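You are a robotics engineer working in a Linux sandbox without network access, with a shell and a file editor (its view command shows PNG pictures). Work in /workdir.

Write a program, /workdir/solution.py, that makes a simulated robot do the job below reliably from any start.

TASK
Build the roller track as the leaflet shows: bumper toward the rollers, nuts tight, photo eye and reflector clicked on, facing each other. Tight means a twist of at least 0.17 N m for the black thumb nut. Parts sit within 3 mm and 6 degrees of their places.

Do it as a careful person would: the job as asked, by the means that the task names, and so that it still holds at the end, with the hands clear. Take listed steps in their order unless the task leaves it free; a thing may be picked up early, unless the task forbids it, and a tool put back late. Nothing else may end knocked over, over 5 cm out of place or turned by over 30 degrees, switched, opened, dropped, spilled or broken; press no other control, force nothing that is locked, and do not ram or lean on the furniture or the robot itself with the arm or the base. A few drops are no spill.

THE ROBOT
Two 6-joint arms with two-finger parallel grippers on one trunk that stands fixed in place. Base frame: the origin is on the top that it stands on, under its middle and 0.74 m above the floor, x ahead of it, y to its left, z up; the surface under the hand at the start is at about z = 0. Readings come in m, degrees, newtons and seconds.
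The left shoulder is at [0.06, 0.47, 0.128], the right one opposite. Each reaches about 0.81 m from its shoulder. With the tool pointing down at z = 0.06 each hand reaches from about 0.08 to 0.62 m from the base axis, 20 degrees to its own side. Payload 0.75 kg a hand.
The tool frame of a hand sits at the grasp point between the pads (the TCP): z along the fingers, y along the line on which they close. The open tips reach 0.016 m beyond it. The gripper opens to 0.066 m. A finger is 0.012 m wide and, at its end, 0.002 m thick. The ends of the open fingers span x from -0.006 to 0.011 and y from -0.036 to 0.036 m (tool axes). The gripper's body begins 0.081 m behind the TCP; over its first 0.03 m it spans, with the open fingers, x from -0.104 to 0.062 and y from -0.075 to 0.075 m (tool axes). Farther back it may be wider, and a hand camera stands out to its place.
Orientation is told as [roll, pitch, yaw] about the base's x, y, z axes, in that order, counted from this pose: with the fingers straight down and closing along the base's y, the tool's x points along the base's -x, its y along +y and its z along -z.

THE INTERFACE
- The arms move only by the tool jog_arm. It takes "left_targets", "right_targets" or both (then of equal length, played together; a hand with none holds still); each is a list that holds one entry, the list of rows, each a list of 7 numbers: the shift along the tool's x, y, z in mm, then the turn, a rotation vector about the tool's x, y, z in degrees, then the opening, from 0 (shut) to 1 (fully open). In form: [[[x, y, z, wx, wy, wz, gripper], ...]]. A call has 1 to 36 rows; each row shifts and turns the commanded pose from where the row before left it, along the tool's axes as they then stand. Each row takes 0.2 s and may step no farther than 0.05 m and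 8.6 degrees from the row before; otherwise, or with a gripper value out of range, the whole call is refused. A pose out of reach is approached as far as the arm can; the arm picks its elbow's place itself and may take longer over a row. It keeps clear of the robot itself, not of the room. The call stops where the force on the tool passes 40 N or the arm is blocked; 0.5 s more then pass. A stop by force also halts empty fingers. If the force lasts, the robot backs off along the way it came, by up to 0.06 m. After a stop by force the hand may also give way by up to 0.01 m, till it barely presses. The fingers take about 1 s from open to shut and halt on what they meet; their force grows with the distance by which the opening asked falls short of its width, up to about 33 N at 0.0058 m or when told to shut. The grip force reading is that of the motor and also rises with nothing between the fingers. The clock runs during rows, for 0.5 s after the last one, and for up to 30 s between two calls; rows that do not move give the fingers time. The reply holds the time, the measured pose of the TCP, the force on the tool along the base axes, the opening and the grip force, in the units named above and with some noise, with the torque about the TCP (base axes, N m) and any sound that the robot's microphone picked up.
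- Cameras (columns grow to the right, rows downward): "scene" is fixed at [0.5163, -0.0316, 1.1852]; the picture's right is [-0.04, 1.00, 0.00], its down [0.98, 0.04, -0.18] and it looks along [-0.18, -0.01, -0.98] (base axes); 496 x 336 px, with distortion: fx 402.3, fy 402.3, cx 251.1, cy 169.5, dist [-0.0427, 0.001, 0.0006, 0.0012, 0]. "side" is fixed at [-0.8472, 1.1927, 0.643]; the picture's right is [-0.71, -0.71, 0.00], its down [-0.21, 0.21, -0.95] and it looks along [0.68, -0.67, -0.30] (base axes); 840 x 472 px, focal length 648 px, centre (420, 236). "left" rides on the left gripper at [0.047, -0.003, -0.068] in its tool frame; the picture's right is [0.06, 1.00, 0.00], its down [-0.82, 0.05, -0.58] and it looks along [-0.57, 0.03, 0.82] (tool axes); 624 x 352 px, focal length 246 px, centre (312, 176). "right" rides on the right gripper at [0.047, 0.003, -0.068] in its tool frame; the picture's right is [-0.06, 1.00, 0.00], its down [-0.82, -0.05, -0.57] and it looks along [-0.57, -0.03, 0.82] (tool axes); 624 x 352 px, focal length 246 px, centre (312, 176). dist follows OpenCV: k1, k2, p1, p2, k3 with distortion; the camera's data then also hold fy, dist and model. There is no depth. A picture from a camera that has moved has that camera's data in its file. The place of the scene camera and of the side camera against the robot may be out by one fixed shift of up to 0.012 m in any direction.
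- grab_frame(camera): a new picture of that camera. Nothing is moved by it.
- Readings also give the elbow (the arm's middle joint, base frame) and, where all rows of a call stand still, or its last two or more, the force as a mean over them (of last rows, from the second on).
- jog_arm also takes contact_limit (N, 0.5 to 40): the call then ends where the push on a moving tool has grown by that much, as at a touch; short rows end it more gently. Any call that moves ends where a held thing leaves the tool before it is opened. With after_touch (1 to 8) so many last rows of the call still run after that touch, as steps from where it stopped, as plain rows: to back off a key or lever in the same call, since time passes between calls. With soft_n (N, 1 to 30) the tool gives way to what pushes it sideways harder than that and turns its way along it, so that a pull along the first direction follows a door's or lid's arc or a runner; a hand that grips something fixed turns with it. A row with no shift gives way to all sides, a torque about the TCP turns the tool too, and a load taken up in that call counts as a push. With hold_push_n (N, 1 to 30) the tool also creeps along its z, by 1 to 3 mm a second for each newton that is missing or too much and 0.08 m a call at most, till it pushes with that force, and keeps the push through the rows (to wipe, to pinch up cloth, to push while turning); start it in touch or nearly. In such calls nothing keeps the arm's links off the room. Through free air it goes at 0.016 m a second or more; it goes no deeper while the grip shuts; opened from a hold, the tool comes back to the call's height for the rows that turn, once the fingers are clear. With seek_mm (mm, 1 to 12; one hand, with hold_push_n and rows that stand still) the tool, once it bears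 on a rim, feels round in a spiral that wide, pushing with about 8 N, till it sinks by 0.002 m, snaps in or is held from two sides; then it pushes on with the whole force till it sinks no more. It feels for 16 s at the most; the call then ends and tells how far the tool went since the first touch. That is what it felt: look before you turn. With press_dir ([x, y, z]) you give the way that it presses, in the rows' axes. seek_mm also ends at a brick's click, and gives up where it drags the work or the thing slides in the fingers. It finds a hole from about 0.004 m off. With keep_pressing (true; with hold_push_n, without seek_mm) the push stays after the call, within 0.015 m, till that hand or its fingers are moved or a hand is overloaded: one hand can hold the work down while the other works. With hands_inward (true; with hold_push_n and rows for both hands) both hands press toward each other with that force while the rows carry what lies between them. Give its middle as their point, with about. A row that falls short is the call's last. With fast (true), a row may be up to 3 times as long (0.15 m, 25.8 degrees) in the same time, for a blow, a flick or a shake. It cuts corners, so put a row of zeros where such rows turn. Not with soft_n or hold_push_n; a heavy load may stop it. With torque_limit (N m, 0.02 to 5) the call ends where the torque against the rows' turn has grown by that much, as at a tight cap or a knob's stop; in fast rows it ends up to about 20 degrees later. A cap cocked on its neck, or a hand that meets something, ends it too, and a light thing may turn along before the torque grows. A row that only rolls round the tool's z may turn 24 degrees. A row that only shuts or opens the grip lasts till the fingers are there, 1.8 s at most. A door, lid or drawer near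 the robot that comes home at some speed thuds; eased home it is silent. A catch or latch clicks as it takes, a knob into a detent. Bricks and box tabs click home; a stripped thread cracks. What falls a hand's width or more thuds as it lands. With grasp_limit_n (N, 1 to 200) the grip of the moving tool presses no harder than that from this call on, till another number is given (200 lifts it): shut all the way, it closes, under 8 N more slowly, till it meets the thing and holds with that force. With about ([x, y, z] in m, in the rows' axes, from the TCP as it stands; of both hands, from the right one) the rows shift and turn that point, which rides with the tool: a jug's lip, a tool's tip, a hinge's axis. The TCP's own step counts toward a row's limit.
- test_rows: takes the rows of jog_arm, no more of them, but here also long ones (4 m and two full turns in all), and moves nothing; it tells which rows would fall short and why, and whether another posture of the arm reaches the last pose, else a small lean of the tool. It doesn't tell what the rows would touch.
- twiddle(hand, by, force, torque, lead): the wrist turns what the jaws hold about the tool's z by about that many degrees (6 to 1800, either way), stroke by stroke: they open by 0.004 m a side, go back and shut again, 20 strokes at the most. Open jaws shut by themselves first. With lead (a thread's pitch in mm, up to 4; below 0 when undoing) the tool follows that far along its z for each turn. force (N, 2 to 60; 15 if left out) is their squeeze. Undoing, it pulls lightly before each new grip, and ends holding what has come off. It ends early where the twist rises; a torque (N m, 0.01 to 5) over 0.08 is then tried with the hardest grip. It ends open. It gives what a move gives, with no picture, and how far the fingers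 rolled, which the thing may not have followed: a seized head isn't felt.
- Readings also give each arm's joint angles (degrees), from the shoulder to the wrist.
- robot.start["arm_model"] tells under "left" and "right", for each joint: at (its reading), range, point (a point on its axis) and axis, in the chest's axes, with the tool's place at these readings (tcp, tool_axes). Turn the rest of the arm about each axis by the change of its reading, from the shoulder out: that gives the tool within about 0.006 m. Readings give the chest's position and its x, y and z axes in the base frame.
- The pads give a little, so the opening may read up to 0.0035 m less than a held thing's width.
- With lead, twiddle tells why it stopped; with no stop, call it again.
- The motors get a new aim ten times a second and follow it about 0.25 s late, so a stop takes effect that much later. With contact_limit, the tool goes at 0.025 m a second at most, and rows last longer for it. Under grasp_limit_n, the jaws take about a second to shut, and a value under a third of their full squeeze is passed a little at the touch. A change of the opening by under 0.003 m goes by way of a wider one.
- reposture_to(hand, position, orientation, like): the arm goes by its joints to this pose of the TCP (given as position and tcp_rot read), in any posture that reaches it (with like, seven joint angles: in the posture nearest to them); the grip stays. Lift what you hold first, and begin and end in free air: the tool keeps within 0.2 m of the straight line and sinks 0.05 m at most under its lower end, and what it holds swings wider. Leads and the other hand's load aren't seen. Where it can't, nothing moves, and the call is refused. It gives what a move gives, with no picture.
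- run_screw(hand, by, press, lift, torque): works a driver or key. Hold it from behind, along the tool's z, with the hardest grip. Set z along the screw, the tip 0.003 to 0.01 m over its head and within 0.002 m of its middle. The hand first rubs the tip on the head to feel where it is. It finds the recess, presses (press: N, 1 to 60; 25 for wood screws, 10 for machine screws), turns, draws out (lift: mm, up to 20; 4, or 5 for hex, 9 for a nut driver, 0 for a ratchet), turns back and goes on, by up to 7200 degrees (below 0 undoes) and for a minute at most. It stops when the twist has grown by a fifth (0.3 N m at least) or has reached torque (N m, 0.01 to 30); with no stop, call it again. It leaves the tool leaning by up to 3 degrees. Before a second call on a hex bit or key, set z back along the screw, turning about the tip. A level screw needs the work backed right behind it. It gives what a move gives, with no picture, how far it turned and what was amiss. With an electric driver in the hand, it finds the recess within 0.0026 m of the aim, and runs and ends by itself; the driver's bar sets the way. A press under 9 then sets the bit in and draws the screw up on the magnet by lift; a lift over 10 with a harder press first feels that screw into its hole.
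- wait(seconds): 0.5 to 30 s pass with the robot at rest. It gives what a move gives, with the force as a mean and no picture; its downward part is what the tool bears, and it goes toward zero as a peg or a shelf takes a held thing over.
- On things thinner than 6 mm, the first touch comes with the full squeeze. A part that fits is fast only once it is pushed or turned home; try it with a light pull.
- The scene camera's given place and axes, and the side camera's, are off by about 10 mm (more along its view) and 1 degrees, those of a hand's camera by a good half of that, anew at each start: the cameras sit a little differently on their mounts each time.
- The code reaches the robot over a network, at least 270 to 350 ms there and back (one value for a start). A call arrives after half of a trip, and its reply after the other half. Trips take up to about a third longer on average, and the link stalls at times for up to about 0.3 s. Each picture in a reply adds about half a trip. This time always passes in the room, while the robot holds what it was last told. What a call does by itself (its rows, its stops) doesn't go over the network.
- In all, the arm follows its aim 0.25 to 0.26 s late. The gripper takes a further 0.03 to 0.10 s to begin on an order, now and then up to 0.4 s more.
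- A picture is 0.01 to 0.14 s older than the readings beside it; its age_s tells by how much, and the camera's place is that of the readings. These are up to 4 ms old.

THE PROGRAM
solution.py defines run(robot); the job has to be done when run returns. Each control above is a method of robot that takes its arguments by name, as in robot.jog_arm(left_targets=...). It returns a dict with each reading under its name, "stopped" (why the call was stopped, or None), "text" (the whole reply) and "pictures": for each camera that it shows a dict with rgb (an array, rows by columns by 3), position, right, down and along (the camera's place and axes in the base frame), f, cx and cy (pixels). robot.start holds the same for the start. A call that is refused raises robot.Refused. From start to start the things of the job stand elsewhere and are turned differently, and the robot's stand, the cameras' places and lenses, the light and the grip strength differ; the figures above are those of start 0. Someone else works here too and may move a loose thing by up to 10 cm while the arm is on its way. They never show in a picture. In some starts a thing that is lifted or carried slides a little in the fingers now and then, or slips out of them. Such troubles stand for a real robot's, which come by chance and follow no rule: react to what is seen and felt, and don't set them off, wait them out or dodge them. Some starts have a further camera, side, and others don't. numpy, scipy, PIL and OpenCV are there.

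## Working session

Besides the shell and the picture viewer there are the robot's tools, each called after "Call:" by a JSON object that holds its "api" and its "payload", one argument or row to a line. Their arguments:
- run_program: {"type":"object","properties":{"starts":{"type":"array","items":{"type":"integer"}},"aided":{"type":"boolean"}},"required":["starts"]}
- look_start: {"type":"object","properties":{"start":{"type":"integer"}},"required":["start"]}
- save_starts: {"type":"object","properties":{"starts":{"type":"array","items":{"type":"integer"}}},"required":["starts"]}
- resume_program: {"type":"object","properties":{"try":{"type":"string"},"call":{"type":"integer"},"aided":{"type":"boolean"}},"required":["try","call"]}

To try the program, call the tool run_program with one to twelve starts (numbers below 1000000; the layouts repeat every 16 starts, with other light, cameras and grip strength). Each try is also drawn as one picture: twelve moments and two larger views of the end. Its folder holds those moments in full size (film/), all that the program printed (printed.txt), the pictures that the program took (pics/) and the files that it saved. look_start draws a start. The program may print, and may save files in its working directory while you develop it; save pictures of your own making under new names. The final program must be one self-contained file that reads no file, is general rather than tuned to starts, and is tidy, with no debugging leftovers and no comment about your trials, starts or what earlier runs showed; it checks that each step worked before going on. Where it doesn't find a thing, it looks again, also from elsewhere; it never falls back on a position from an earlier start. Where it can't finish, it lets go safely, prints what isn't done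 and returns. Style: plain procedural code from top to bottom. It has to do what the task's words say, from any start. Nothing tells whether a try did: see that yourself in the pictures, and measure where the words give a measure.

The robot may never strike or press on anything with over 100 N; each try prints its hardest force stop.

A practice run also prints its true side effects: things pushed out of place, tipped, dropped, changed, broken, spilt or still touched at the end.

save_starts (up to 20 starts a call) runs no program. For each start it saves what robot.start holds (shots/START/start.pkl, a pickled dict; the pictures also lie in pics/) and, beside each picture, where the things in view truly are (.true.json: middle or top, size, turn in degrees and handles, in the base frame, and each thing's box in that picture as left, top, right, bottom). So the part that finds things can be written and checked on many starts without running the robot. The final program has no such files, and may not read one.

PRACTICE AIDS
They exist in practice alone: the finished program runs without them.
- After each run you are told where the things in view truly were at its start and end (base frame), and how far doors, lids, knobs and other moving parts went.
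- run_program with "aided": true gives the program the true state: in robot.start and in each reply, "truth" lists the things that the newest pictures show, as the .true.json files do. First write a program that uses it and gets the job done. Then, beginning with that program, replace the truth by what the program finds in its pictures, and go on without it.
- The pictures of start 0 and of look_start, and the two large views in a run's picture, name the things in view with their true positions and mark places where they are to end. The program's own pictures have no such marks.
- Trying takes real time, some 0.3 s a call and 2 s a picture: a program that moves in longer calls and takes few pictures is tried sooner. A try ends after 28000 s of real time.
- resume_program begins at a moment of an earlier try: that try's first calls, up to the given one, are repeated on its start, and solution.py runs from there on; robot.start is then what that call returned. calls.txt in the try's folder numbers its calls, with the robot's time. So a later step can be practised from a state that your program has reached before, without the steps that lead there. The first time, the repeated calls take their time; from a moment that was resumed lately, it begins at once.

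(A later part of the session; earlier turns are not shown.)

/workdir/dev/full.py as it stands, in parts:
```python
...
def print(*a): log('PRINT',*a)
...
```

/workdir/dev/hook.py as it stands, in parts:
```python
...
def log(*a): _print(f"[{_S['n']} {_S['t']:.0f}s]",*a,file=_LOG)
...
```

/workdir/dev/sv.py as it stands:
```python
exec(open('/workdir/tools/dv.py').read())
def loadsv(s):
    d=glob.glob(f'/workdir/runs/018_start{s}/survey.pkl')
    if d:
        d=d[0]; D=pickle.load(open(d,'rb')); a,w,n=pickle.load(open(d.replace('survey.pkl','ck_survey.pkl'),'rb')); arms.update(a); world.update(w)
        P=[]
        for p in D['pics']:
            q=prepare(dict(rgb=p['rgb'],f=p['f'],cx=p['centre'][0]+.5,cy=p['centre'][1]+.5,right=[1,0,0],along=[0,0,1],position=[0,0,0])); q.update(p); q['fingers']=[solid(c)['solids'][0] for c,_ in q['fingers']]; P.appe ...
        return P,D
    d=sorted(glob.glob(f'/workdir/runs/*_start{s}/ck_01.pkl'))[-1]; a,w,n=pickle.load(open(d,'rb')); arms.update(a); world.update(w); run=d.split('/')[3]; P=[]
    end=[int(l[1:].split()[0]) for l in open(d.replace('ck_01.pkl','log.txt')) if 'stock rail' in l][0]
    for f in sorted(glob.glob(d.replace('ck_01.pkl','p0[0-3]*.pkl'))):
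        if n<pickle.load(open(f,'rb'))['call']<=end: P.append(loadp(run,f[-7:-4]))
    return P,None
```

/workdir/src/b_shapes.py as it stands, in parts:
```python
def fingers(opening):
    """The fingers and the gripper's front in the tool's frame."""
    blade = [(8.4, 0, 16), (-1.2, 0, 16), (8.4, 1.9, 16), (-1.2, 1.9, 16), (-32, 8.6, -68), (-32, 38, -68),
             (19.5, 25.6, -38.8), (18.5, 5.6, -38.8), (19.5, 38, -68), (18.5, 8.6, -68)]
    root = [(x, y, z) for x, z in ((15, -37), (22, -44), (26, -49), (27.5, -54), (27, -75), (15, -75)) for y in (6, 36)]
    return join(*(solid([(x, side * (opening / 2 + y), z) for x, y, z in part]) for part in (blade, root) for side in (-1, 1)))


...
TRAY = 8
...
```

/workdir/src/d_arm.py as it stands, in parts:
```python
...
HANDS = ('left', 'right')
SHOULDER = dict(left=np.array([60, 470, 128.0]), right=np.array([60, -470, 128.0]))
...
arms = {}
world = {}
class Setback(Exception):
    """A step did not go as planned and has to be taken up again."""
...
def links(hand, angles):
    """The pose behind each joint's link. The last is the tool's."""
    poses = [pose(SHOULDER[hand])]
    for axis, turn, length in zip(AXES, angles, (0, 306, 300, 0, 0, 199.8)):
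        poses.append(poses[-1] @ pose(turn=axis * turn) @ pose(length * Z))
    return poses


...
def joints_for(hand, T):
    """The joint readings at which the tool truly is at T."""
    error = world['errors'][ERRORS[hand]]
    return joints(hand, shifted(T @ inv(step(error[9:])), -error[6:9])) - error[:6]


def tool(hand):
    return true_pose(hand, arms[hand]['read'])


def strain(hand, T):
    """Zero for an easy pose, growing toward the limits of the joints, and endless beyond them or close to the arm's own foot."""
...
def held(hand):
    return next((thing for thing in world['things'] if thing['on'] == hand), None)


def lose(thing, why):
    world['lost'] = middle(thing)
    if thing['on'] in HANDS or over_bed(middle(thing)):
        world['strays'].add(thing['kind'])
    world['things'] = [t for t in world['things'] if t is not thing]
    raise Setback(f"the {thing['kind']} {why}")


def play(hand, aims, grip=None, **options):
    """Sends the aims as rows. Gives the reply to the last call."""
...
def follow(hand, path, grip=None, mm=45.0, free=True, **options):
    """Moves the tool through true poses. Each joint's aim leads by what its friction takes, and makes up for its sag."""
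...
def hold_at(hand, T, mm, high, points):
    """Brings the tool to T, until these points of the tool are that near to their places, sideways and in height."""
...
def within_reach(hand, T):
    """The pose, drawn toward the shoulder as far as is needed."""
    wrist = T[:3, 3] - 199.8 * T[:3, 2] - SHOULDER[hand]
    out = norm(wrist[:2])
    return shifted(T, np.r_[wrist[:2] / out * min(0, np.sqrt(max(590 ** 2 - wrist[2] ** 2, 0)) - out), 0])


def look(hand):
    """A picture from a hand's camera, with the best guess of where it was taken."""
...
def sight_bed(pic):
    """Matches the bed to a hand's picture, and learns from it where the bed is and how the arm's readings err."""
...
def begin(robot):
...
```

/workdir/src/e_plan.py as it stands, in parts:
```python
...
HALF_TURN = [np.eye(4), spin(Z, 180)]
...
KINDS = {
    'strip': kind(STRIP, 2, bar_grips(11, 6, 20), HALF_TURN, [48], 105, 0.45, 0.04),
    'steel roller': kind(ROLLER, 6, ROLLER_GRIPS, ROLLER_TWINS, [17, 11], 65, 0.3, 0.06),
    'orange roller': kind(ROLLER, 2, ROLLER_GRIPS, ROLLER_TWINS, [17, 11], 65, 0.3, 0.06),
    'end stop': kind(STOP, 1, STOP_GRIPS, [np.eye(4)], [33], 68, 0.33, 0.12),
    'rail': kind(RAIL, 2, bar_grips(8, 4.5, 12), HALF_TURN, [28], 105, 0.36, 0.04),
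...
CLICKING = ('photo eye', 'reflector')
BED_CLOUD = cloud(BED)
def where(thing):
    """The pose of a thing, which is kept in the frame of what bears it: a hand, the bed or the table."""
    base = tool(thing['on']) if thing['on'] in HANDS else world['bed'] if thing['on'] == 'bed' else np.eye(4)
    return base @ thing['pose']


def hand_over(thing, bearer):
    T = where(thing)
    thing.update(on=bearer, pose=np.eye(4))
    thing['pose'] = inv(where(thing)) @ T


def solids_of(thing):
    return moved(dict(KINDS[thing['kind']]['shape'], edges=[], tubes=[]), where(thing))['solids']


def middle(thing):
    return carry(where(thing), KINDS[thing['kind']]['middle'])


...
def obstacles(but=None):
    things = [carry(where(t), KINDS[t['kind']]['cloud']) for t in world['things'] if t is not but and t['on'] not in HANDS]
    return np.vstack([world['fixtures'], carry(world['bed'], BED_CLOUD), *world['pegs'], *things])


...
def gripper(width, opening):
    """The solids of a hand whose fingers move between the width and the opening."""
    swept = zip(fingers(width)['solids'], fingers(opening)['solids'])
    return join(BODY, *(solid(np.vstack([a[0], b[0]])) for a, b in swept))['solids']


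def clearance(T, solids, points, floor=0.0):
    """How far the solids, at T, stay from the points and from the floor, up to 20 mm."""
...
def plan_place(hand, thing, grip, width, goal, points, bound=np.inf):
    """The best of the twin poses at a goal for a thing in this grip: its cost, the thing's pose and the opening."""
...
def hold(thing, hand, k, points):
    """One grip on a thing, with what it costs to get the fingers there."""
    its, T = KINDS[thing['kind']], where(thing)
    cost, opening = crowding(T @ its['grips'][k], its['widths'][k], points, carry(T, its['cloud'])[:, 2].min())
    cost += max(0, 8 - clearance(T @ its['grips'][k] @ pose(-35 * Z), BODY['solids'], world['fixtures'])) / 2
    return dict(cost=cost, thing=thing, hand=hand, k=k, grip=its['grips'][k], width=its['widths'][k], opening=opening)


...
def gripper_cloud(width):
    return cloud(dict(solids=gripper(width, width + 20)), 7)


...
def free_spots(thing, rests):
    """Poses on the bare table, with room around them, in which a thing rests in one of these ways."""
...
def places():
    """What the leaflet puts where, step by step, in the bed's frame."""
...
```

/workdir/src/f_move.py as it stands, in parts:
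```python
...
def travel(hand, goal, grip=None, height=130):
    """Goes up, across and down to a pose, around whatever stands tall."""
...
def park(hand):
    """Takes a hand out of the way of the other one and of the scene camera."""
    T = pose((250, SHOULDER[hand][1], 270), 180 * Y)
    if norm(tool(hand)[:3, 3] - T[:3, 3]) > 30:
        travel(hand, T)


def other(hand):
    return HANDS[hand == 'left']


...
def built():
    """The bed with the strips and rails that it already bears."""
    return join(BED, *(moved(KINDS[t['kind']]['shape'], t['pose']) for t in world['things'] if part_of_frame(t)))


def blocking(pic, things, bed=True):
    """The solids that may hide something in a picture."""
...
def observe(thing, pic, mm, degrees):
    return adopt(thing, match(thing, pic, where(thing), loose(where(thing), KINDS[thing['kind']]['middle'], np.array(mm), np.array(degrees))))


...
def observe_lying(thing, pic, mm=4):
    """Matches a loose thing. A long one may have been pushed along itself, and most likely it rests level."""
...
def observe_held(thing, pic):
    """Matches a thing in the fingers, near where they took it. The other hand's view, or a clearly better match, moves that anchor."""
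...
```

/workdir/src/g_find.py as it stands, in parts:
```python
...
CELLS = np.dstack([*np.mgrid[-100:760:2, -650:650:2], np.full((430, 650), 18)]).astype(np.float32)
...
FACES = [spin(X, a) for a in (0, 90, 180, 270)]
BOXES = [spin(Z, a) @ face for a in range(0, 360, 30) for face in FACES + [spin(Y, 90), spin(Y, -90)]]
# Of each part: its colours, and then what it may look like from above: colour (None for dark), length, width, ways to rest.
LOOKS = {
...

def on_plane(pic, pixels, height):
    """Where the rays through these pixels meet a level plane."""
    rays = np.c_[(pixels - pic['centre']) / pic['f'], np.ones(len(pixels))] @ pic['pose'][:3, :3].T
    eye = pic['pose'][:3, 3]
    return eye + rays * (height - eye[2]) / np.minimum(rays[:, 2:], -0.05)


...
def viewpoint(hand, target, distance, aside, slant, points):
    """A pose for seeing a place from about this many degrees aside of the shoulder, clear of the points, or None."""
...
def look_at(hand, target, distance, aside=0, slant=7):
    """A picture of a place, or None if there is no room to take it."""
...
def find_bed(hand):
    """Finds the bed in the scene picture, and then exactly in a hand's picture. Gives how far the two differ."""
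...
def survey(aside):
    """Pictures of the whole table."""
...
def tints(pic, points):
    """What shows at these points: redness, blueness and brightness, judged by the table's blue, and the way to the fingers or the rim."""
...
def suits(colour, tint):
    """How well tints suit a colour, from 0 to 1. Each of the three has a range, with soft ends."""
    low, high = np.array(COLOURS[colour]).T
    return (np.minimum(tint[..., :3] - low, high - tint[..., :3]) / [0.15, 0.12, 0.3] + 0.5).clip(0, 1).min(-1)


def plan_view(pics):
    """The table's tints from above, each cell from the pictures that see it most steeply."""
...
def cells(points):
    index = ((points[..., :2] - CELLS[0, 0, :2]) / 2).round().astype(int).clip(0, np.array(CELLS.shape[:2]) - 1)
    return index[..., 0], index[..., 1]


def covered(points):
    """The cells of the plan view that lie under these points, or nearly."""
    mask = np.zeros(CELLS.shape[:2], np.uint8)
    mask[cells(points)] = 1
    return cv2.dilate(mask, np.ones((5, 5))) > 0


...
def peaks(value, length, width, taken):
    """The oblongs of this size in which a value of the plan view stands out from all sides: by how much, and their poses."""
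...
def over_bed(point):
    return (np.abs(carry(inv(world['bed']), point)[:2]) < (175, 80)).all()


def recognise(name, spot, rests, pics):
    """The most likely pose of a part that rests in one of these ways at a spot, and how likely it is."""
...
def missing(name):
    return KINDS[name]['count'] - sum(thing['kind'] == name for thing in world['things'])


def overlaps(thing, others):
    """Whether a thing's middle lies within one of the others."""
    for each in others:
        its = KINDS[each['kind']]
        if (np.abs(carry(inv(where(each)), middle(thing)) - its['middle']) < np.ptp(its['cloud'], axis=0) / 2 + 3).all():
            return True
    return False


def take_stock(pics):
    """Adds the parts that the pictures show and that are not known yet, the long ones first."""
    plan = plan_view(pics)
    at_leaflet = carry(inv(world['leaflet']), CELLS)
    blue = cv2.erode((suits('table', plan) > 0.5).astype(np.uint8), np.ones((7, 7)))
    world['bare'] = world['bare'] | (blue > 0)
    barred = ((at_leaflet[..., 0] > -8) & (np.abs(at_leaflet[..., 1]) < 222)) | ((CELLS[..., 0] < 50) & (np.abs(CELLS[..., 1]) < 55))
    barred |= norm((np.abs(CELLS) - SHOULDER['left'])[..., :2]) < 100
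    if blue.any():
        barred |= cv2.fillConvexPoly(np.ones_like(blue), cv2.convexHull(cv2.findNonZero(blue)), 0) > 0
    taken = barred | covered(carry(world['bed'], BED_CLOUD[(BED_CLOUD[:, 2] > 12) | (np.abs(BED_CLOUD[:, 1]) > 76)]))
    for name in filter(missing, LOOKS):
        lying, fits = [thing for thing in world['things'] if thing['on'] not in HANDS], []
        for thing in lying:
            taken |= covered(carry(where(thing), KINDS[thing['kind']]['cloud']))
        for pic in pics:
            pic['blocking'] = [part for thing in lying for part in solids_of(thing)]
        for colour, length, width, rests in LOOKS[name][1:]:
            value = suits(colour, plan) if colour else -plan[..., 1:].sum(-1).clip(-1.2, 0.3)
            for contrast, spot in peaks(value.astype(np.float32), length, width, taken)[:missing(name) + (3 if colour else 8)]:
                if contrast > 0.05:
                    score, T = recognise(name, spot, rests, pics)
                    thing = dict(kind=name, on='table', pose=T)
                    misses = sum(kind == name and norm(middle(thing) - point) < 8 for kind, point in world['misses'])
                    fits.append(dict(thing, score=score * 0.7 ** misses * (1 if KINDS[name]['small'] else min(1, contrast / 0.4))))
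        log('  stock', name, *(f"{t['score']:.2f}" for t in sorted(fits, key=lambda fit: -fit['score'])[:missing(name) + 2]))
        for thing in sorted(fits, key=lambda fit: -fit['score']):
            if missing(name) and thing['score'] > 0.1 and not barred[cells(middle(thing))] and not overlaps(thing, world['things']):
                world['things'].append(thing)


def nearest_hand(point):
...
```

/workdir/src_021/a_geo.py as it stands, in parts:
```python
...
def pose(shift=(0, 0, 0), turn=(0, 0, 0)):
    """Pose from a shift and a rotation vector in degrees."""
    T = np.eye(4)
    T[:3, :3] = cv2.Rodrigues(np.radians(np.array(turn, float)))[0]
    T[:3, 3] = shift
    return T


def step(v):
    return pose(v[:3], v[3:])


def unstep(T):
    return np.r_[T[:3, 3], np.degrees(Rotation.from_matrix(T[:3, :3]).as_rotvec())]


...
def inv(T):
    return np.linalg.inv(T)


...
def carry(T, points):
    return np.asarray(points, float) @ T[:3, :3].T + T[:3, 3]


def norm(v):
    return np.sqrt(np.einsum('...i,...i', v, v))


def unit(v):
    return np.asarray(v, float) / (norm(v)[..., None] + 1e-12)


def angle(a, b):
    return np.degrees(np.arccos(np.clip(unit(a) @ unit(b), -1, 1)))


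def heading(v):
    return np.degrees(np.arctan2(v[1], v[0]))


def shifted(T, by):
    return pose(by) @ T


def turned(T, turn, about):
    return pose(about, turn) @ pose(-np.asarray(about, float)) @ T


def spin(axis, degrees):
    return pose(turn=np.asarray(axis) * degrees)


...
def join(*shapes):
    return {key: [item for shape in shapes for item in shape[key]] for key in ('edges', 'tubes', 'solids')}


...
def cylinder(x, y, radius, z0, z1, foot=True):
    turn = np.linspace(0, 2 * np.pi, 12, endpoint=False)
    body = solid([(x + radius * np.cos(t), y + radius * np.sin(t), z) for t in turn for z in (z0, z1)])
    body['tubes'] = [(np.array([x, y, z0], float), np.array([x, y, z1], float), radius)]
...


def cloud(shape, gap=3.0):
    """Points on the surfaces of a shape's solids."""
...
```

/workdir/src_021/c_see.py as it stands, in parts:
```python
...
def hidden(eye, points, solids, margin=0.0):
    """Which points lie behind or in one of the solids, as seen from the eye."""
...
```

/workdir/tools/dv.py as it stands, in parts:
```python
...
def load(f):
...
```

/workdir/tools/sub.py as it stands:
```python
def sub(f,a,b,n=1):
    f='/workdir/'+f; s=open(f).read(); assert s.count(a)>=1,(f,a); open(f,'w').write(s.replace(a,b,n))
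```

```bash
cd /workdir && cp /tmp/g_mid.py src/g_find.py && cat > /tmp/e2.py <<'E'
exec(open('/workdir/tools/sub.py').read())
f='src/g_find.py'
s=open('/workdir/'+f).read()
a=s.index("# Of each part: its colours"); b=s.index('def on_plane(')
s=s[:a]+'''# Of each part: its colours, the least score that counts as a find, and then what it may look like from above:
# colour (None for dark), length, width, ways to rest.
LOOKS = {
    'rail': (['teal'], 0.3, ('teal', 285, 14, FACES[:2])),
    'strip': (['steel'], 0.3, ('white', 285, 16, FACES)),
    'end stop': (['yellow', 'black'], 0.22, ('yellow', 136, 14, HALF_TURN), ('yellow', 136, 50, [a @ b for a in HALF_TURN for b in FACES[1::2]])),
    'orange roller': (['orange'], 0.18, ('orange', 110, 20, FACES[:1])),
    'steel roller': (['steel'], 0.12, ('white', 112, 14, FACES[:1])),
    'photo eye': (['blue', 'red'], 0.22, ('blue', 24, 24, BOXES)),
    'nut': (['black'], 0.28, (None, 6, 6, FACES[::2]), (None, 22, 22, FACES[::2] + [spin(Z, a) @ spin(X, b) for a in range(0, 360, 30) for b in (45, 90)])),
    'reflector': (['black', 'red'], 0.22, ('red', 20, 20, BOXES), (None, 26, 26, BOXES))}


'''+s[b:]
a=s.index("def overlaps(")
s=s[:a]+'''def overlaps(thing, others):
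    """Whether a thing's middle lies within one of the others."""
    for each in others:
        its = KINDS[each['kind']]
        if (np.abs(carry(inv(where(each)), middle(thing)) - its['middle']) < its['size'] / 2 + 3).all():
            return True
    return False


def off_limits(plan):
    """The cells of a plan view in which no part can lie: off the table, under the leaflet, at the pole and at the feet of the arms."""
    at_leaflet = carry(inv(world['leaflet']), CELLS)
    blue = cv2.erode((suits('table', plan) > 0.5).astype(np.uint8), np.ones((7, 7)))
    world['bare'] = world['bare'] | (blue > 0)
    barred = ((at_leaflet[..., 0] > -8) & (np.abs(at_leaflet[..., 1]) < 222)) | ((CELLS[..., 0] < 50) & (np.abs(CELLS[..., 1]) < 55))
    barred |= norm((np.abs(CELLS) - SHOULDER['left'])[..., :2]) < 100
    if blue.any():
        barred |= cv2.fillConvexPoly(np.ones_like(blue), cv2.convexHull(cv2.findNonZero(blue)), 0) > 0
    return barred


def candidates(name, plan, taken, pics):
    """The things that may be parts of this kind, the likeliest first. A place at which a closer look found nothing counts less."""
    found, small = [], KINDS[name]['small']
    for colour, length, width, rests in LOOKS[name][2:]:
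        value = suits(colour, plan) if colour else -plan[..., 1:].sum(-1).clip(-1.2, 0.3)
        for contrast, spot in peaks(value.astype(np.float32), length, width, taken)[:missing(name) + (3 if colour else 8)]:
            if contrast > 0.05:
                score, T = recognise(name, spot, rests, pics)
                thing = dict(kind=name, on='table', pose=T, sure=not small or (name == 'nut' and T[2, 2] > 0.97), jams=0, empties=0)
                misses = sum(kind == name and norm((middle(thing) - point)[:2]) < 10 for kind, point in world['misses'])
                found.append(dict(thing, score=score * 0.7 ** misses * (1 if small else min(1, contrast / 0.4))))
    return sorted(found, key=lambda thing: -thing['score'])


def take_stock(pics, wanted=None):
    """Adds the parts that the pictures show and that are not known yet, the long ones first. Of the wanted kind, a hint will do."""
    plan = plan_view(pics)
    barred = off_limits(plan)
    on_bed = (np.abs(carry(inv(world['bed']), CELLS)[..., :2]) < (175, 85)).all(-1)
    taken = barred | covered(carry(world['bed'], BED_CLOUD[(BED_CLOUD[:, 2] > 12) | (np.abs(BED_CLOUD[:, 1]) > 76)]))
    for name in filter(missing, LOOKS):
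        lying = [thing for thing in world['things'] if thing['on'] not in HANDS]
        for thing in lying:
            taken |= covered(carry(where(thing), KINDS[thing['kind']]['cloud']))
        for pic in pics:
            pic['blocking'] = [part for thing in lying for part in solids_of(thing)]
        found = candidates(name, plan, taken | (on_bed & (name not in world['strays'] | {wanted})), pics)
        log('  stock', name, *(f"{t['score']:.2f}" for t in found[:missing(name) + 2]))
        for thing in found:
            least = LOOKS[name][1] * (0.55 if name == wanted and not loose_parts(name) else 1)
            if missing(name) and thing['score'] > least and not barred[cells(middle(thing))] and not overlaps(thing, world['things']):
                world['things'].append(thing)


def nearest_hand(point):
    return min(HANDS, key=lambda hand: norm(point - SHOULDER[hand]))


def inspect(thing):
    """Looks closely at a small part from three sides, and works out anew how it lies."""
    name, spot = thing['kind'], middle(thing)
    pics = list(filter(None, (look_at(nearest_hand(spot), spot, 160, aside, 40) for aside in (-115, 0, 115))))
    for pic in pics:
        pic['blocking'] = blocking(pic, [t for t in world['things'] if t is not thing])
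    score, T = recognise(name, pose(spot * [1, 1, 0]), LOOKS[name][-1][-1], pics)
    log('INSPECT', score, unstep(inv(where(thing)) @ T), T[2, :3])
    if score < LOOKS[name][1]:
        miss(thing)
    thing.update(pose=T, sure=True)


def miss(thing):
    world['misses'].append((thing['kind'], middle(thing)))
    lose(thing, 'is not where it was')


def find_pegs(pic, spot):
    """Notes the tray's bright pegs around a spot."""
    grid = spot * [1, 1, 0] + np.dstack([*np.mgrid[-35:35:0.5, -35:35:0.5], np.full((140, 140), TRAY + 6)])
    _, _, bright, free = tints(pic, grid).astype(np.float32).transpose(2, 0, 1)
    points = grid[(cv2.morphologyEx(bright, cv2.MORPH_TOPHAT, np.ones((19, 19))) > 0.45) & (bright > 0.15) & (free > 0)][::5]
    points = points[~hidden(pic['pose'][:3, 3], points - 3 * Z, blocking(pic, world['things']), 1.5)]
    world['pegs'] = [points, points + 3 * Z]


def loose_parts(name):
    return [thing for thing in world['things'] if thing['kind'] == name and thing['on'] == 'table']


def search_table(name):
    """Looks for parts that are not known: around where one went missing, then everywhere, and at last all over again."""
    spot, world['lost'] = world['lost'], None
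    if spot is not None:
        take_stock(list(filter(None, (look_at(nearest_hand(spot), spot * [1, 1, 0], 290, aside) for aside in (0, 70, -70)))))
    for afresh in (False, True):
        if not loose_parts(name) or (missing(name) and name in world['strays'] and not afresh):
            world['things'] = [thing for thing in world['things'] if thing['on'] != 'table' or not afresh]
            pics = survey((0, 70, -70, 35)[world['surveys'] % 4])
            take_stock(pics, name if world['surveys'] else None)
            world['surveys'] += 1
'''
open('/workdir/'+f,'w').write(s)
E
python /tmp/e2.py && cat > src/h_work.py <<'E'


# ---------------------------------------------------------------- taking, handing over and putting down

def set_grip(hand, opening, **options):
    return play(hand, [arms[hand]['aim']], opening, **options)


def let_go(hand, opening):
    """Opens the fingers and draws them back."""
    set_grip(hand, opening)
    follow(hand, [tool(hand) @ pose(-25 * Z), within_reach(hand, shifted(tool(hand) @ pose(-35 * Z), 15 * Z))], mm=15)


def close_on(way):
    """From a little short of a grip, moves in and closes the fingers. Gives by how much they miss the thing's width, or 0."""
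    hand, thing = way['hand'], way['thing']
    grip = where(thing) @ way['grip']
    follow(hand, [grip @ pose(-35 * Z), grip @ pose(-19 * Z)], way['opening'], 15)
    hold_at(hand, grip @ pose(-19 * Z), min(1.5, (way['opening'] - way['width']) / 6), 2.5, 16 * Z)
    follow(hand, [grip], mm=8, free=False)
    if carry(tool(hand), 16 * Z)[2] > carry(grip, 16 * Z)[2] + 1.5:
        follow(hand, [shifted(grip, -1 * Z)], free=False)
    log('at grip', unstep(inv(grip) @ tool(hand)))
    set_grip(hand, 0, grasp_limit_n=200)
    off = arms[hand]['opening'] - way['width']
    log('closed', arms[hand]['opening'], way['width'])
    if not -4 < off < 1:
        world['bad_grips'].append(grip)
        let_go(hand, way['opening'])
        return off
    hand_over(thing, hand)
    squared = step(unstep(thing['pose'] @ way['grip']) * [1, 0, 1, 0, 1, 0]) @ inv(way['grip'])
    thing.update(pose=squared, anchor=squared, width=way['width'], k=way['k'])
    return 0


def look_closely(hand, thing, grip):
    """Looks at a loose thing and its neighbours from a little short of a grip, and from farther off if it does not show."""
    views = [within_reach(hand, where(thing) @ grip @ pose((x, 0, z))) for x, z in ((25, -55), (0, -55), (25, -35), (0, -35), (-20, -45))]
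    view = max(views, key=lambda T: min(10, clearance(T, gripper(0, 56), obstacles())))
    park(other(hand))
    travel(hand, view, 56)
    pic = look(hand)
    if not observe_lying(thing, pic):
        pic = look_at(hand, middle(thing), 190, 40)
        if not (pic and observe_lying(thing, pic, 6)):
            miss(thing)
        travel(hand, view, 56)
        pic = look(hand)
        observe_lying(thing, pic, 2)
    for near in world['things']:
        if near is not thing and near['on'] == 'table' and norm(carry(where(near), KINDS[near['kind']]['cloud']) - view[:3, 3]).min() < 75:
            observe(near, pic, 3, 1.5)
    world['pegs'] = []
    if KINDS[thing['kind']]['small'] and not over_bed(middle(thing)):
        find_pegs(pic, middle(thing))


def take(way):
    """Picks a thing up as planned. Does not, and tells so, if a close look calls for a new plan."""
    hand, thing = way['hand'], way['thing']
    before = middle(thing)
    look_closely(hand, thing, way['grip'])
    now = hold(thing, hand, way['k'], obstacles(thing))
    log('hold', now['cost'], now['opening'], 'pegs', sum(map(len, world['pegs'])))
    if norm(middle(thing) - before) > 15 or now['cost'] > way['cost'] + 1:
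        return False
    thing['home'] = where(thing)
    off = close_on(now)
    if off:
        thing.update(sure=not KINDS[thing['kind']]['small'], empties=thing['empties'] + (off < 0))
        if thing['empties'] > 1:
            miss(thing)
        raise Setback(f"the fingers missed the {thing['kind']}")
    follow(hand, [shifted(tool(hand), 15 * Z), within_reach(hand, shifted(tool(hand), 55 * Z))], mm=15)
    return True


def pass_across(way):
    """Gives the held thing to the other hand."""
    giver, thing, then = way['hand'], way['thing'], way['then']
    taker = other(giver)
    park(taker)
    travel(giver, way['meeting'] @ inv(thing['pose']))
    observe_held(thing, look(giver))
    travel(taker, where(thing) @ then['grip'] @ pose(-100 * Z), 56)
    follow(taker, [where(thing) @ then['grip'] @ pose(-45 * Z)], mm=25)
    passed = observe(thing, look(taker), 2, 1) and not close_on(then)
    if passed:
        let_go(giver, way['width'] + 20)
    thing['pose'] = thing['anchor']
    empty = giver if passed else taker
    follow(empty, [tool(empty) @ pose(-50 * Z)])
    park(empty)
    if not passed:
        thing['jams'] += 1
        raise Setback(f"the other hand did not get the {thing['kind']}")


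def set_down(thing, spots):
    """Puts a held thing down at the first of these spots that its hand can reach."""
    hand, points = thing['on'], obstacles()
    for spot in spots:
        _, end, opening = plan_place(hand, thing, inv(thing['pose']), thing['width'], spot, points, 25)
        if end is not None:
            park(other(hand))
            travel(hand, shifted(end, 25 * Z) @ inv(thing['pose']))
            observe_held(thing, look(hand))
            follow(hand, [shifted(end, height * Z) @ inv(thing['pose']) for height in (15, -3)], mm=5, free=False)
            thing.update(on='table', pose=end, jams=0)
            return let_go(hand, opening)
    raise Setback(f"the {thing['kind']} cannot be put down")


def put_away(thing):
    """Puts a held thing down: where it came from, else flat on a free spot, else as it hangs in the fingers."""
    home = [] if over_bed(carry(thing['home'], KINDS[thing['kind']]['middle'])) else [thing['home']]
    set_down(thing, home + sorted(free_spots(thing, FACES), key=lambda spot: -round(spot[2, 2])) + free_spots(thing, [spin(Y, 180) @ thing['pose']]))


def fetch(name, place):
    """Gets a part into a grip that suits its place. One that lies on the bed comes first."""
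    for _ in range(6):
        things = list(filter(None, map(held, HANDS)))
        if not things and (world['lost'] is not None or not loose_parts(name)):
            search_table(name)
        things = things or [t for t in loose_parts(name) if over_bed(middle(t))] or loose_parts(name)
        if not things:
            raise Setback(f'no {name} was found')
        if not any(thing['sure'] for thing in things):
            inspect(things[0])
        way = things[0]['jams'] < 2 and plan([thing for thing in things if thing['sure']], world['bed'] @ place)
        if not way:
            if things[0]['on'] in HANDS:
                put_away(things[0])
            world.update(pegs=[], bad_grips=[])
            lose(things[0], 'has to be looked at and taken anew')
        thing = way['thing']
        log('PLAN', name, way['hand'], way['cost'], 'then' in way, 'spot' in way, middle(thing), 'lean', angle((where(thing) @ way['grip'])[:3, 2], -Z), 'x', way['grip'][0, 3])
        if thing['on'] in HANDS or take(way):
            if 'then' in way:
                pass_across(way)
            if 'spot' not in way:
                return thing
            set_down(thing, [way['spot']])
    raise Setback(f'the {name} could not be brought into the right grip')


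# ---------------------------------------------------------------- fitting

def above(thing, end, height, aside=(0, 0, 0)):
    """The tool's pose that holds a thing this high over its place on the bed."""
    return world['bed'] @ shifted(end, height * Z + aside) @ inv(thing['pose'])


def gaps(thing, end):
    """How far a thing's two key points are from their places, in the bed's axes."""
    keys = KINDS[thing['kind']]['keys']
    return carry(inv(world['bed']) @ where(thing), keys) - carry(end, keys)


def unsettle_bed(mm):
    world['doubt'][30:, 30:] += np.diag([mm, mm, mm / 3]) ** 2


def sight_both(thing, hands):
    """Matches the bed and a held thing to a picture from each of these hands. Gives the last match of the bed."""
    for hand in hands:
        pic = look(hand)
        fit = sight_bed(pic)
        observe_held(thing, pic)
    return fit


def regain_bed(hand):
    """Looks for the bed anew: near where it was, and then everywhere."""
    unsettle_bed(10)
    pic = look_at(hand, world['bed'][:3, 3], 270)
    if not (pic and sight_bed(pic)['match'] > 0.35):
        find_bed(hand)


def bring_over(thing, end):
    """Carries a thing to above its place, by way of a pose from which the bed is in plain view."""
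    hand, its = thing['on'], KINDS[thing['kind']]
    height = max(its['rims'][0] + 30, 80 - carry(end, its['cloud'])[:, 2].min())
    aside = unit(carry(inv(world['bed']), SHOULDER[hand]) - end[:3, 3]) * [30, 30, 0]
    park(other(hand))
    travel(hand, above(thing, end, height, aside))
    fit = sight_both(thing, [hand])
    if fit['count'] > 200 and fit['match'] < 0.25 and not thing.pop('doubted', False):
        thing['doubted'] = True
        regain_bed(other(hand))
        raise Setback('the bed had to be found anew')
    follow(hand, [above(thing, end, height), above(thing, end, its['rims'][0] + 7)], mm=20)


def post_watcher(thing):
    """Brings the free hand to where it sees a held thing from the side of the fingers. Gives that hand in a list, if there is room."""
    holder, hand, target = thing['on'], other(thing['on']), middle(thing)
    forearm = links(holder, joints_for(holder, tool(holder)))[2]
    points = np.vstack([carry(tool(holder), gripper_cloud(thing['width'])), carry(forearm, cloud(cylinder(0, 0, 50, 0, 330), 12))])
    points = np.vstack([obstacles(), points, points - 35 * Z])
    aside = (heading(tool(holder)[:3, 1]) - heading(target - SHOULDER[hand]) + 90) % 180 - 90
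    for distance in (230, 270, 310):
        view = viewpoint(hand, target - 15 * Z, distance, np.clip(aside, -50, 50), 55, points)
        if view is not None:
            travel(hand, view, 66)
            return [hand]
    return []


def feel_in(thing, end, rim, hands):
    """Lowers a thing past a rim, with a small spiral if it comes to rest there. Tells whether it went in."""
    spiral = [0.2 * t * np.array([np.cos(t), np.sin(t), 0]) for t in np.linspace(0, 6 * np.pi, 30)]
    for asides in ([], spiral):
        follow(thing['on'], [above(thing, end, rim - 7, aside) for aside in asides + [0 * Z]], mm=4, free=False)
        sight_both(thing, hands)
        log('wiggled' if asides else 'down', rim, gaps(thing, end).ravel())
        if gaps(thing, end)[:, 2].max() < rim - 3:
            return True
    return False


def thread_in(thing, end):
    """Aims a thing and lowers it until it has started into its place. The other hand watches where one view is not enough."""
    hand, its = thing['on'], KINDS[thing['kind']]
    hands = [hand]
    for attempt in range(3):
        if hands == [hand] and (attempt or thing['kind'] == 'end stop'):
            hands += post_watcher(thing)
        sight_both(thing, hands)
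        hold_at(hand, above(thing, end, its['rims'][0] + 4), 0.6, 2, carry(thing['pose'], its['keys']))
        log('hover', hands, gaps(thing, end).ravel())
        if all(feel_in(thing, end, rim, hands) for rim in its['rims']):
            return
        unsettle_bed(1)
        follow(hand, [shifted(tool(hand), (its['rims'][0] + 7 - gaps(thing, end)[:, 2].min()) * Z)], mm=5, free=False)
    thing['jams'] += 1
    raise Setback(f"the {thing['kind']} does not go in")


def clicked():
    return world['heard'].rfind('snap') > world['heard'].rfind('pop')


def put(thing, place):
    """Fits a held thing and lets go of it. A nut is left on its thread, the photo eye and the reflector are pushed on until they snap."""
    hand, name = thing['on'], thing['kind']
    cost, end, opening = plan_place(hand, thing, inv(thing['pose']), thing['width'], world['bed'] @ place, obstacles())
    if end is None:
        thing['jams'] += 2
        raise Setback(f'the {name} has turned in the fingers')
    end = inv(world['bed']) @ end
    log('place', cost, opening, 'lean', angle(above(thing, end, 0)[:3, 2], -Z))
    bring_over(thing, end)
    thread_in(thing, end)
    seat, world['heard'] = shifted(end, THREAD * (name == 'nut') * Z), ''
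    for push in range(2, 15 if name in CLICKING else 3, 2):
        if not clicked():
            follow(hand, [above(thing, seat, -push)], mm=5, free=False)
            log('seated', push, gaps(thing, end).ravel(), arms[hand]['force'])
    thing.update(on='bed', pose=seat, place=place, fitter=hand, jams=0)
    let_go(hand, opening)


def sits(thing, seat):
    """Whether a thing is as near to its seat as it can only be when it has gone in."""
    off, turn = gaps(thing, seat), unstep(inv(seat) @ thing['pose'])[3:]
    log('result', off.ravel(), turn)
    if 'roller' in thing['kind']:
        return np.abs(off).max() < 5
    return np.abs(off).max() < 3 and (norm(turn[:2]) < 10 if thing['kind'] == 'nut' else norm(turn) < 5)


def check_seat(thing):
    """Looks at a fitted thing, from up to three sides, until it is seen to sit. If it does not, it counts as loose again."""
    hand, seat, seen = thing['fitter'], thing['pose'], None
    unsettle_bed(0.5)
    for aside in (None, 40, -60):
        pic = look(hand) if aside is None else look_at(hand, middle(thing), 190, aside)
        if pic:
            sight_bed(pic)
            found = dict(thing, on='bed', same=thing)
            if observe(thing, pic, 1.5, 1) or observe(thing, pic, 5, 4):
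                fits, seen, thing['pose'] = sits(thing, seat), where(thing), seat
                if fits and (clicked() or thing['kind'] not in CLICKING):
                    thing['fitter'] = None
                    return
    if seen is None:
        lose(thing, 'is not to be seen in its place')
    thing.update(on='table', pose=seen, place=None)
    raise Setback(f"the {thing['kind']} does not sit in its place")


# ---------------------------------------------------------------- tightening

THREAD = 5.4   # a nut starts on its thread this far above its seat, and sinks 1 mm a turn


def over_nut(hand, nut, roll, aside=0.0):
    """The pose with the fingertips at a nut's rim and the wrist at this roll. The tool leans only if it must, to reach."""
    T = pose(where(nut)[:3, 3] + 19.5 * Z, 180 * Y)
    short = within_reach(hand, T)[:3, 3] - T[:3, 3]
    T = turned(T, np.degrees(np.cross(Z, short) / 212), carry(T, 12 * Z))
    return T @ spin(Z, roll - joints_for(hand, T)[5]) @ pose(-aside * X)


def plan_strokes(nut):
    """The hand that turns a nut best, and the wrist's rolls between which it stays clear of what stands near."""
    ways, rolls = [], np.arange(-150, 151, 10)
    for hand in HANDS:
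        poses = [over_nut(hand, nut, roll) for roll in rolls]
        marks = ''.join(' o'[int(clearance(T, gripper(0, 66), world['fixtures']) > 12)] for T in poses)
        arc = max(marks.split(' '), key=len)
        cost = angle(poses[15][:3, 2], -Z) + min(strain(hand, poses[15]), 9) + 30 / (len(arc) + 0.1)
        ways.append((cost, hand, rolls[marks.index(arc)], rolls[marks.index(arc) + len(arc) - 1]))
    return min(ways)[1:]


def roll_to(hand, roll, **options):
    """Turns the wrist alone. Gives the twist that it then reads."""
    by = roll - joints_for(hand, tool(hand))[5]
    count = int(abs(by) / 22) + 1
    return play(hand, [arms[hand]['aim'] @ spin(Z, by * (k + 1) / count) for k in range(count)], **options)


def nut_gap(hand, nut, turned_by):
    """Looks how high a nut stands over its seat. Where it does not show, its last turn tells."""
    guess = max(gaps(nut, nut['place'])[0, 2] - turned_by / 360, 0)
    nut['pose'] = shifted(nut['place'], guess * Z)
    unsettle_bed(0.3)
    pic = look(hand)
    sight_bed(pic)
    seen = observe(nut, pic, (0.5, 0.5, 1.2), 0.5)
    gap = gaps(nut, nut['place'])[0, 2]
    log('NUT', seen, guess, gaps(nut, nut['place'])[0])
    nut['pose'] = shifted(nut['place'], max(gap, 0) * Z)
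    return gap


def grip_nut(hand, nut, T, force):
    hold_at(hand, T, 0.7, 1.5, 12 * Z)
    set_grip(hand, 0, grasp_limit_n=force)
    if not 19 < arms[hand]['opening'] < 27:
        nut['fitter'] = hand
        raise Setback('the fingers missed the nut')


def run_down(hand, nut, first, last):
    """Runs a nut down to near its seat in long strokes, with a grip so light that it slips if the nut gets there."""
    gap = nut_gap(hand, nut, 0)
    for _ in range(3000 // (last - first)):
        if gap < 0.8:
            break
        arc = min(last - first, 360 * (gap - 0.4))
        grip_nut(hand, nut, over_nut(hand, nut, first), 12)
        reply = roll_to(hand, first + arc, torque_limit=0.12)
        log('ROLLED', arc, reply[hand + '_moment'][2], arms[hand]['opening'], gaps(dict(nut, on=hand, pose=pose(19.5 * Z)), nut['place'])[0])
        set_grip(hand, 36)
        roll_to(hand, first)
        gap = nut_gap(hand, nut, arc)
        if reply['stopped']:
            break


def wrench(hand, nut, first, last):
    """One stroke with a hard grip, in short steps. Tells whether the twist rose well above what makes a nut tight."""
    roll_to(hand, first)
    roll, twists = first + 10, [0]
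    idle = np.clip(follow(hand, [over_nut(hand, nut, roll, 2)])[hand + '_moment'][2], 0, 0.15)
    grip_nut(hand, nut, over_nut(hand, nut, roll, 2), 200)
    while roll < last and twists[-1] < 0.28 and np.sum(np.array(twists) > 0.21) < 4:
        roll += 8 if twists[-1] > 0.08 else 20
        twists.append(follow(hand, [over_nut(hand, nut, roll, 2)], free=False)[hand + '_moment'][2] - idle)
    log('HARD', idle, np.array(twists), arms[hand]['opening'], arms[hand]['force'], gaps(dict(nut, on=hand, pose=pose((2, 0, 19.5))), nut['place'])[0])
    set_grip(hand, 36)
    return nut_gap(hand, nut, roll - first) < 2.5 and (twists[-1] >= 0.28 or np.sum(np.array(twists) > 0.21) >= 4)


def tighten(nut):
    hand, first, last = plan_strokes(nut)
    log('STROKES', hand, first, last)
    if last - first < 40:
        raise Setback('there is no room to turn the nut')
    park(other(hand))
    travel(hand, within_reach(hand, shifted(over_nut(hand, nut, first), 30 * Z)), 40)
    run_down(hand, nut, first, last)
    first, last = np.clip((first + last) // 2 + np.array([-80, 80]), first, last - 20)
    if not any(wrench(hand, nut, first, last) for _ in range(1000 // (last - first))):
        raise Setback('the nut does not come tight')
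    let_go(hand, 40)


# ---------------------------------------------------------------- the job

def draw_back():
    """After a setback: lifts low hands out of the work, with empty fingers a little opened."""
    unsettle_bed(1.5)
    for hand in sorted(HANDS, key=lambda hand: held(hand) is not None):
        if tool(hand)[2, 3] < 115:
            if not held(hand):
                set_grip(hand, max(arms[hand]['opening'] + 6, 66 * arms[hand]['grip']))
            follow(hand, [shifted(tool(hand), 20 * Z), within_reach(hand, shifted(tool(hand), (140 - tool(hand)[2, 3]) * Z))], mm=12)


def persist(what, action, *arguments):
    """Does a step, and takes it up again after a setback. Tells whether it got done."""
    for attempt in range(10):
        try:
            if attempt:
                draw_back()
            action(*arguments)
            return True
        except (Setback, world['robot'].Refused) as why:
            print(f'{what}: {why}')
    return False


def fitted_at(place):
    return next((thing for thing in world['things'] if thing.get('place') is place), None)


def install(name, place):
    if not fitted_at(place):
        put(fetch(name, place), place)
    if fitted_at(place)['fitter']:
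        check_seat(fitted_at(place))
    if name == 'nut':
        tighten(fitted_at(place))


def stand_clear():
    for thing in list(filter(None, map(held, HANDS))):
        put_away(thing)
    for hand in HANDS:
        park(hand)


def run(robot):
    begin(robot)
    steps = []
    undone = [] if persist('find the bed', calibrate) else ['everything, as the bed was not found']
    for group in places() if not undone else ():
        hand = 'right' if 'roller' in group[0][0] else 'left'
        group.sort(key=lambda part: -norm((world['bed'] @ part[1])[:3, 3] - SHOULDER[hand]))
        steps += [(f'fit the {name}', install, name, place) for name, place in group]
    while steps and persist(*steps[0]):
        steps.pop(0)
    undone += [what for what, *_ in steps]
    persist('take the hands away', stand_clear)
    print('Not done: ' + '; '.join(undone) if undone else 'The roller track is built.')
E
python - <<'E'
exec(open('/workdir/tools/sub.py').read())
sub('src/h_work.py',"            found = dict(thing, on='bed', same=thing)\n","")
sub('src/h_work.py','''"""Turns the wrist alone. Gives the twist that it then reads."""''','''"""Turns the wrist alone."""''')
E
```

```text
(no output)
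```

```bash
cd /workdir && python - <<'E'
exec(open('/workdir/tools/sub.py').read())
f='src/h_work.py'
sub(f,"forearm = links(holder, joints_for(holder, tool(holder)))[2]","wrist = links(holder, joints_for(holder, tool(holder)))[3]")
sub(f,"carry(forearm, cloud(cylinder(0, 0, 50, 0, 330), 12))","carry(wrist, cloud(cylinder(0, 0, 50, -300, 30), 12))")
sub(f,"""    bring_over(thing, end)
    thread_in(thing, end)
    seat, world['heard'] = shifted(end, THREAD * (name == 'nut') * Z), ''
""","""    seat, world['heard'] = shifted(end, THREAD * (name == 'nut') * Z), ''
    bring_over(thing, end)
    thread_in(thing, end)
""")
sub(f,"""fitter=hand, jams=0)
    let_go(hand, opening)
""","""fitter=hand, jams=0)
    let_go(hand, opening)
    park(other(hand))
""")
E
python - <<'E'
import json,glob,pickle
for s in (0,2,3):
    st=pickle.load(open(f'/workdir/shots/{s}/start.pkl','rb'))
    f=sorted(glob.glob(f'/workdir/shots/{s}/pics/*scene*.true.json'))[0]; d=json.load(open(f)); T=d['things'] if isinstance(d,dict) else d
    for t in T:
        if s==0 or 'bed' in t['name']: print(s,{k:v for k,v in t.items() if k not in('box',)})
E
for s in 32 66 51; do python - <<E
exec(open('/workdir/dev/sv.py').read())
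import glob
d=(glob.glob('/workdir/runs/018_start$s/ck_survey.pkl')+sorted(glob.glob('/workdir/runs/*_start$s/ck_01.pkl')))[0]; a,w,n=pickle.load(open(d,'rb')); print($s,unstep(w['bed']))
E
done
```

```text
0 {'name': 'roller track bed', 'centre': [0.335, -0.007, 0.033], 'size': [0.327, 0.22, 0.066], 'yaw': 9.0, 'tilt': 0, 'foot_top_z': [0.0, 0.066]}
0 {'name': 'white bearing strip', 'centre': [0.426, 0.314, 0.018], 'size': [0.285, 0.014, 0.02], 'yaw': 178.0, 'tilt': 0, 'foot_top_z': [0.008, 0.028]}
0 {'name': 'teal guide rail', 'centre': [0.36, 0.393, 0.014], 'size': [0.285, 0.014, 0.012], 'yaw': 0.0, 'tilt': 0, 'foot_top_z': [0.008, 0.02]}
0 {'name': 'white bearing strip', 'centre': [0.458, 0.251, 0.018], 'size': [0.285, 0.014, 0.02], 'yaw': 0.0, 'tilt': 0, 'foot_top_z': [0.008, 0.028]}
0 {'name': 'teal guide rail', 'centre': [0.36, 0.348, 0.014], 'size': [0.285, 0.014, 0.012], 'yaw': 0.0, 'tilt': 0, 'foot_top_z': [0.008, 0.02]}
0 {'name': 'steel roller', 'centre': [0.275, -0.299, 0.018], 'size': [0.02, 0.138, 0.02], 'yaw': -110.0, 'tilt': 11, 'foot_top_z': [0.006, 0.03]}
0 {'name': 'steel roller', 'centre': [0.201, -0.189, 0.01], 'size': [0.02, 0.138, 0.02], 'yaw': 85.0, 'tilt': 0, 'foot_top_z': [0.0, 0.02]}
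0 {'name': 'steel roller', 'centre': [0.573, -0.467, 0.01], 'size': [0.02, 0.138, 0.02], 'yaw': 151.0, 'tilt': 0, 'foot_top_z': [0.0, 0.02]}
0 {'name': 'steel roller', 'centre': [0.371, -0.294, 0.018], 'size': [0.02, 0.138, 0.02], 'yaw': 0.0, 'tilt': 5, 'foot_top_z': [0.007, 0.029]}
0 {'name': 'steel roller', 'centre': [0.56, -0.332, 0.01], 'size': [0.02, 0.138, 0.02], 'yaw': -57.0, 'tilt': 101, 'foot_top_z': [-0.002, 0.023]}
0 {'name': 'steel roller', 'centre': [0.446, -0.519, 0.01], 'size': [0.02, 0.138, 0.02], 'yaw': -173.0, 'tilt': 0, 'foot_top_z': [0.0, 0.02]}
0 {'name': 'orange brake roller', 'centre': [0.074, -0.285, 0.01], 'size': [0.02, 0.138, 0.02], 'yaw': 172.0, 'tilt': 0, 'foot_top_z': [0.0, 0.02]}
0 {'name': 'orange brake roller', 'centre': [0.411, -0.171, 0.014], 'size': [0.02, 0.138, 0.02], 'yaw': 178.0, 'tilt': 99, 'foot_top_z': [-0.003, 0.031]}
0 {'name': 'yellow end stop', 'centre': [0.426, 0.208, 0.034], 'size': [0.012, 0.136, 0.052], 'yaw': -90.0, 'tilt': 0, 'foot_top_z': [0.008, 0.06]}
0 {'name': 'black thumb nut', 'centre': [0.207, -0.469, 0.007], 'size': [0.024, 0.024, 0.013], 'yaw': 162.0, 'tilt': 0, 'foot_top_z': [0.0, 0.013]}
0 {'name': 'black thumb nut', 'centre': [0.321, -0.222, 0.015], 'size': [0.024, 0.024, 0.013], 'yaw': -150.0, 'tilt': 0, 'foot_top_z': [0.008, 0.021]}
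2 {'name': 'roller track bed', 'centre': [0.28, 0.054, 0.033], 'size': [0.327, 0.22, 0.066], 'yaw': 180.0, 'tilt': 0, 'foot_top_z': [0.0, 0.066]}
3 {'name': 'roller track bed', 'centre': [0.311, -0.02, 0.033], 'size': [0.327, 0.22, 0.066], 'yaw': -91.0, 'tilt': 0, 'foot_top_z': [0.0, 0.066]}
32 [319.74 -12.66   0.     0.     0.     9.41]
66 [294.61  51.4    0.     0.     0.   179.82]
51 [312.8   -5.37   0.    -0.    -0.   -90.43]
```

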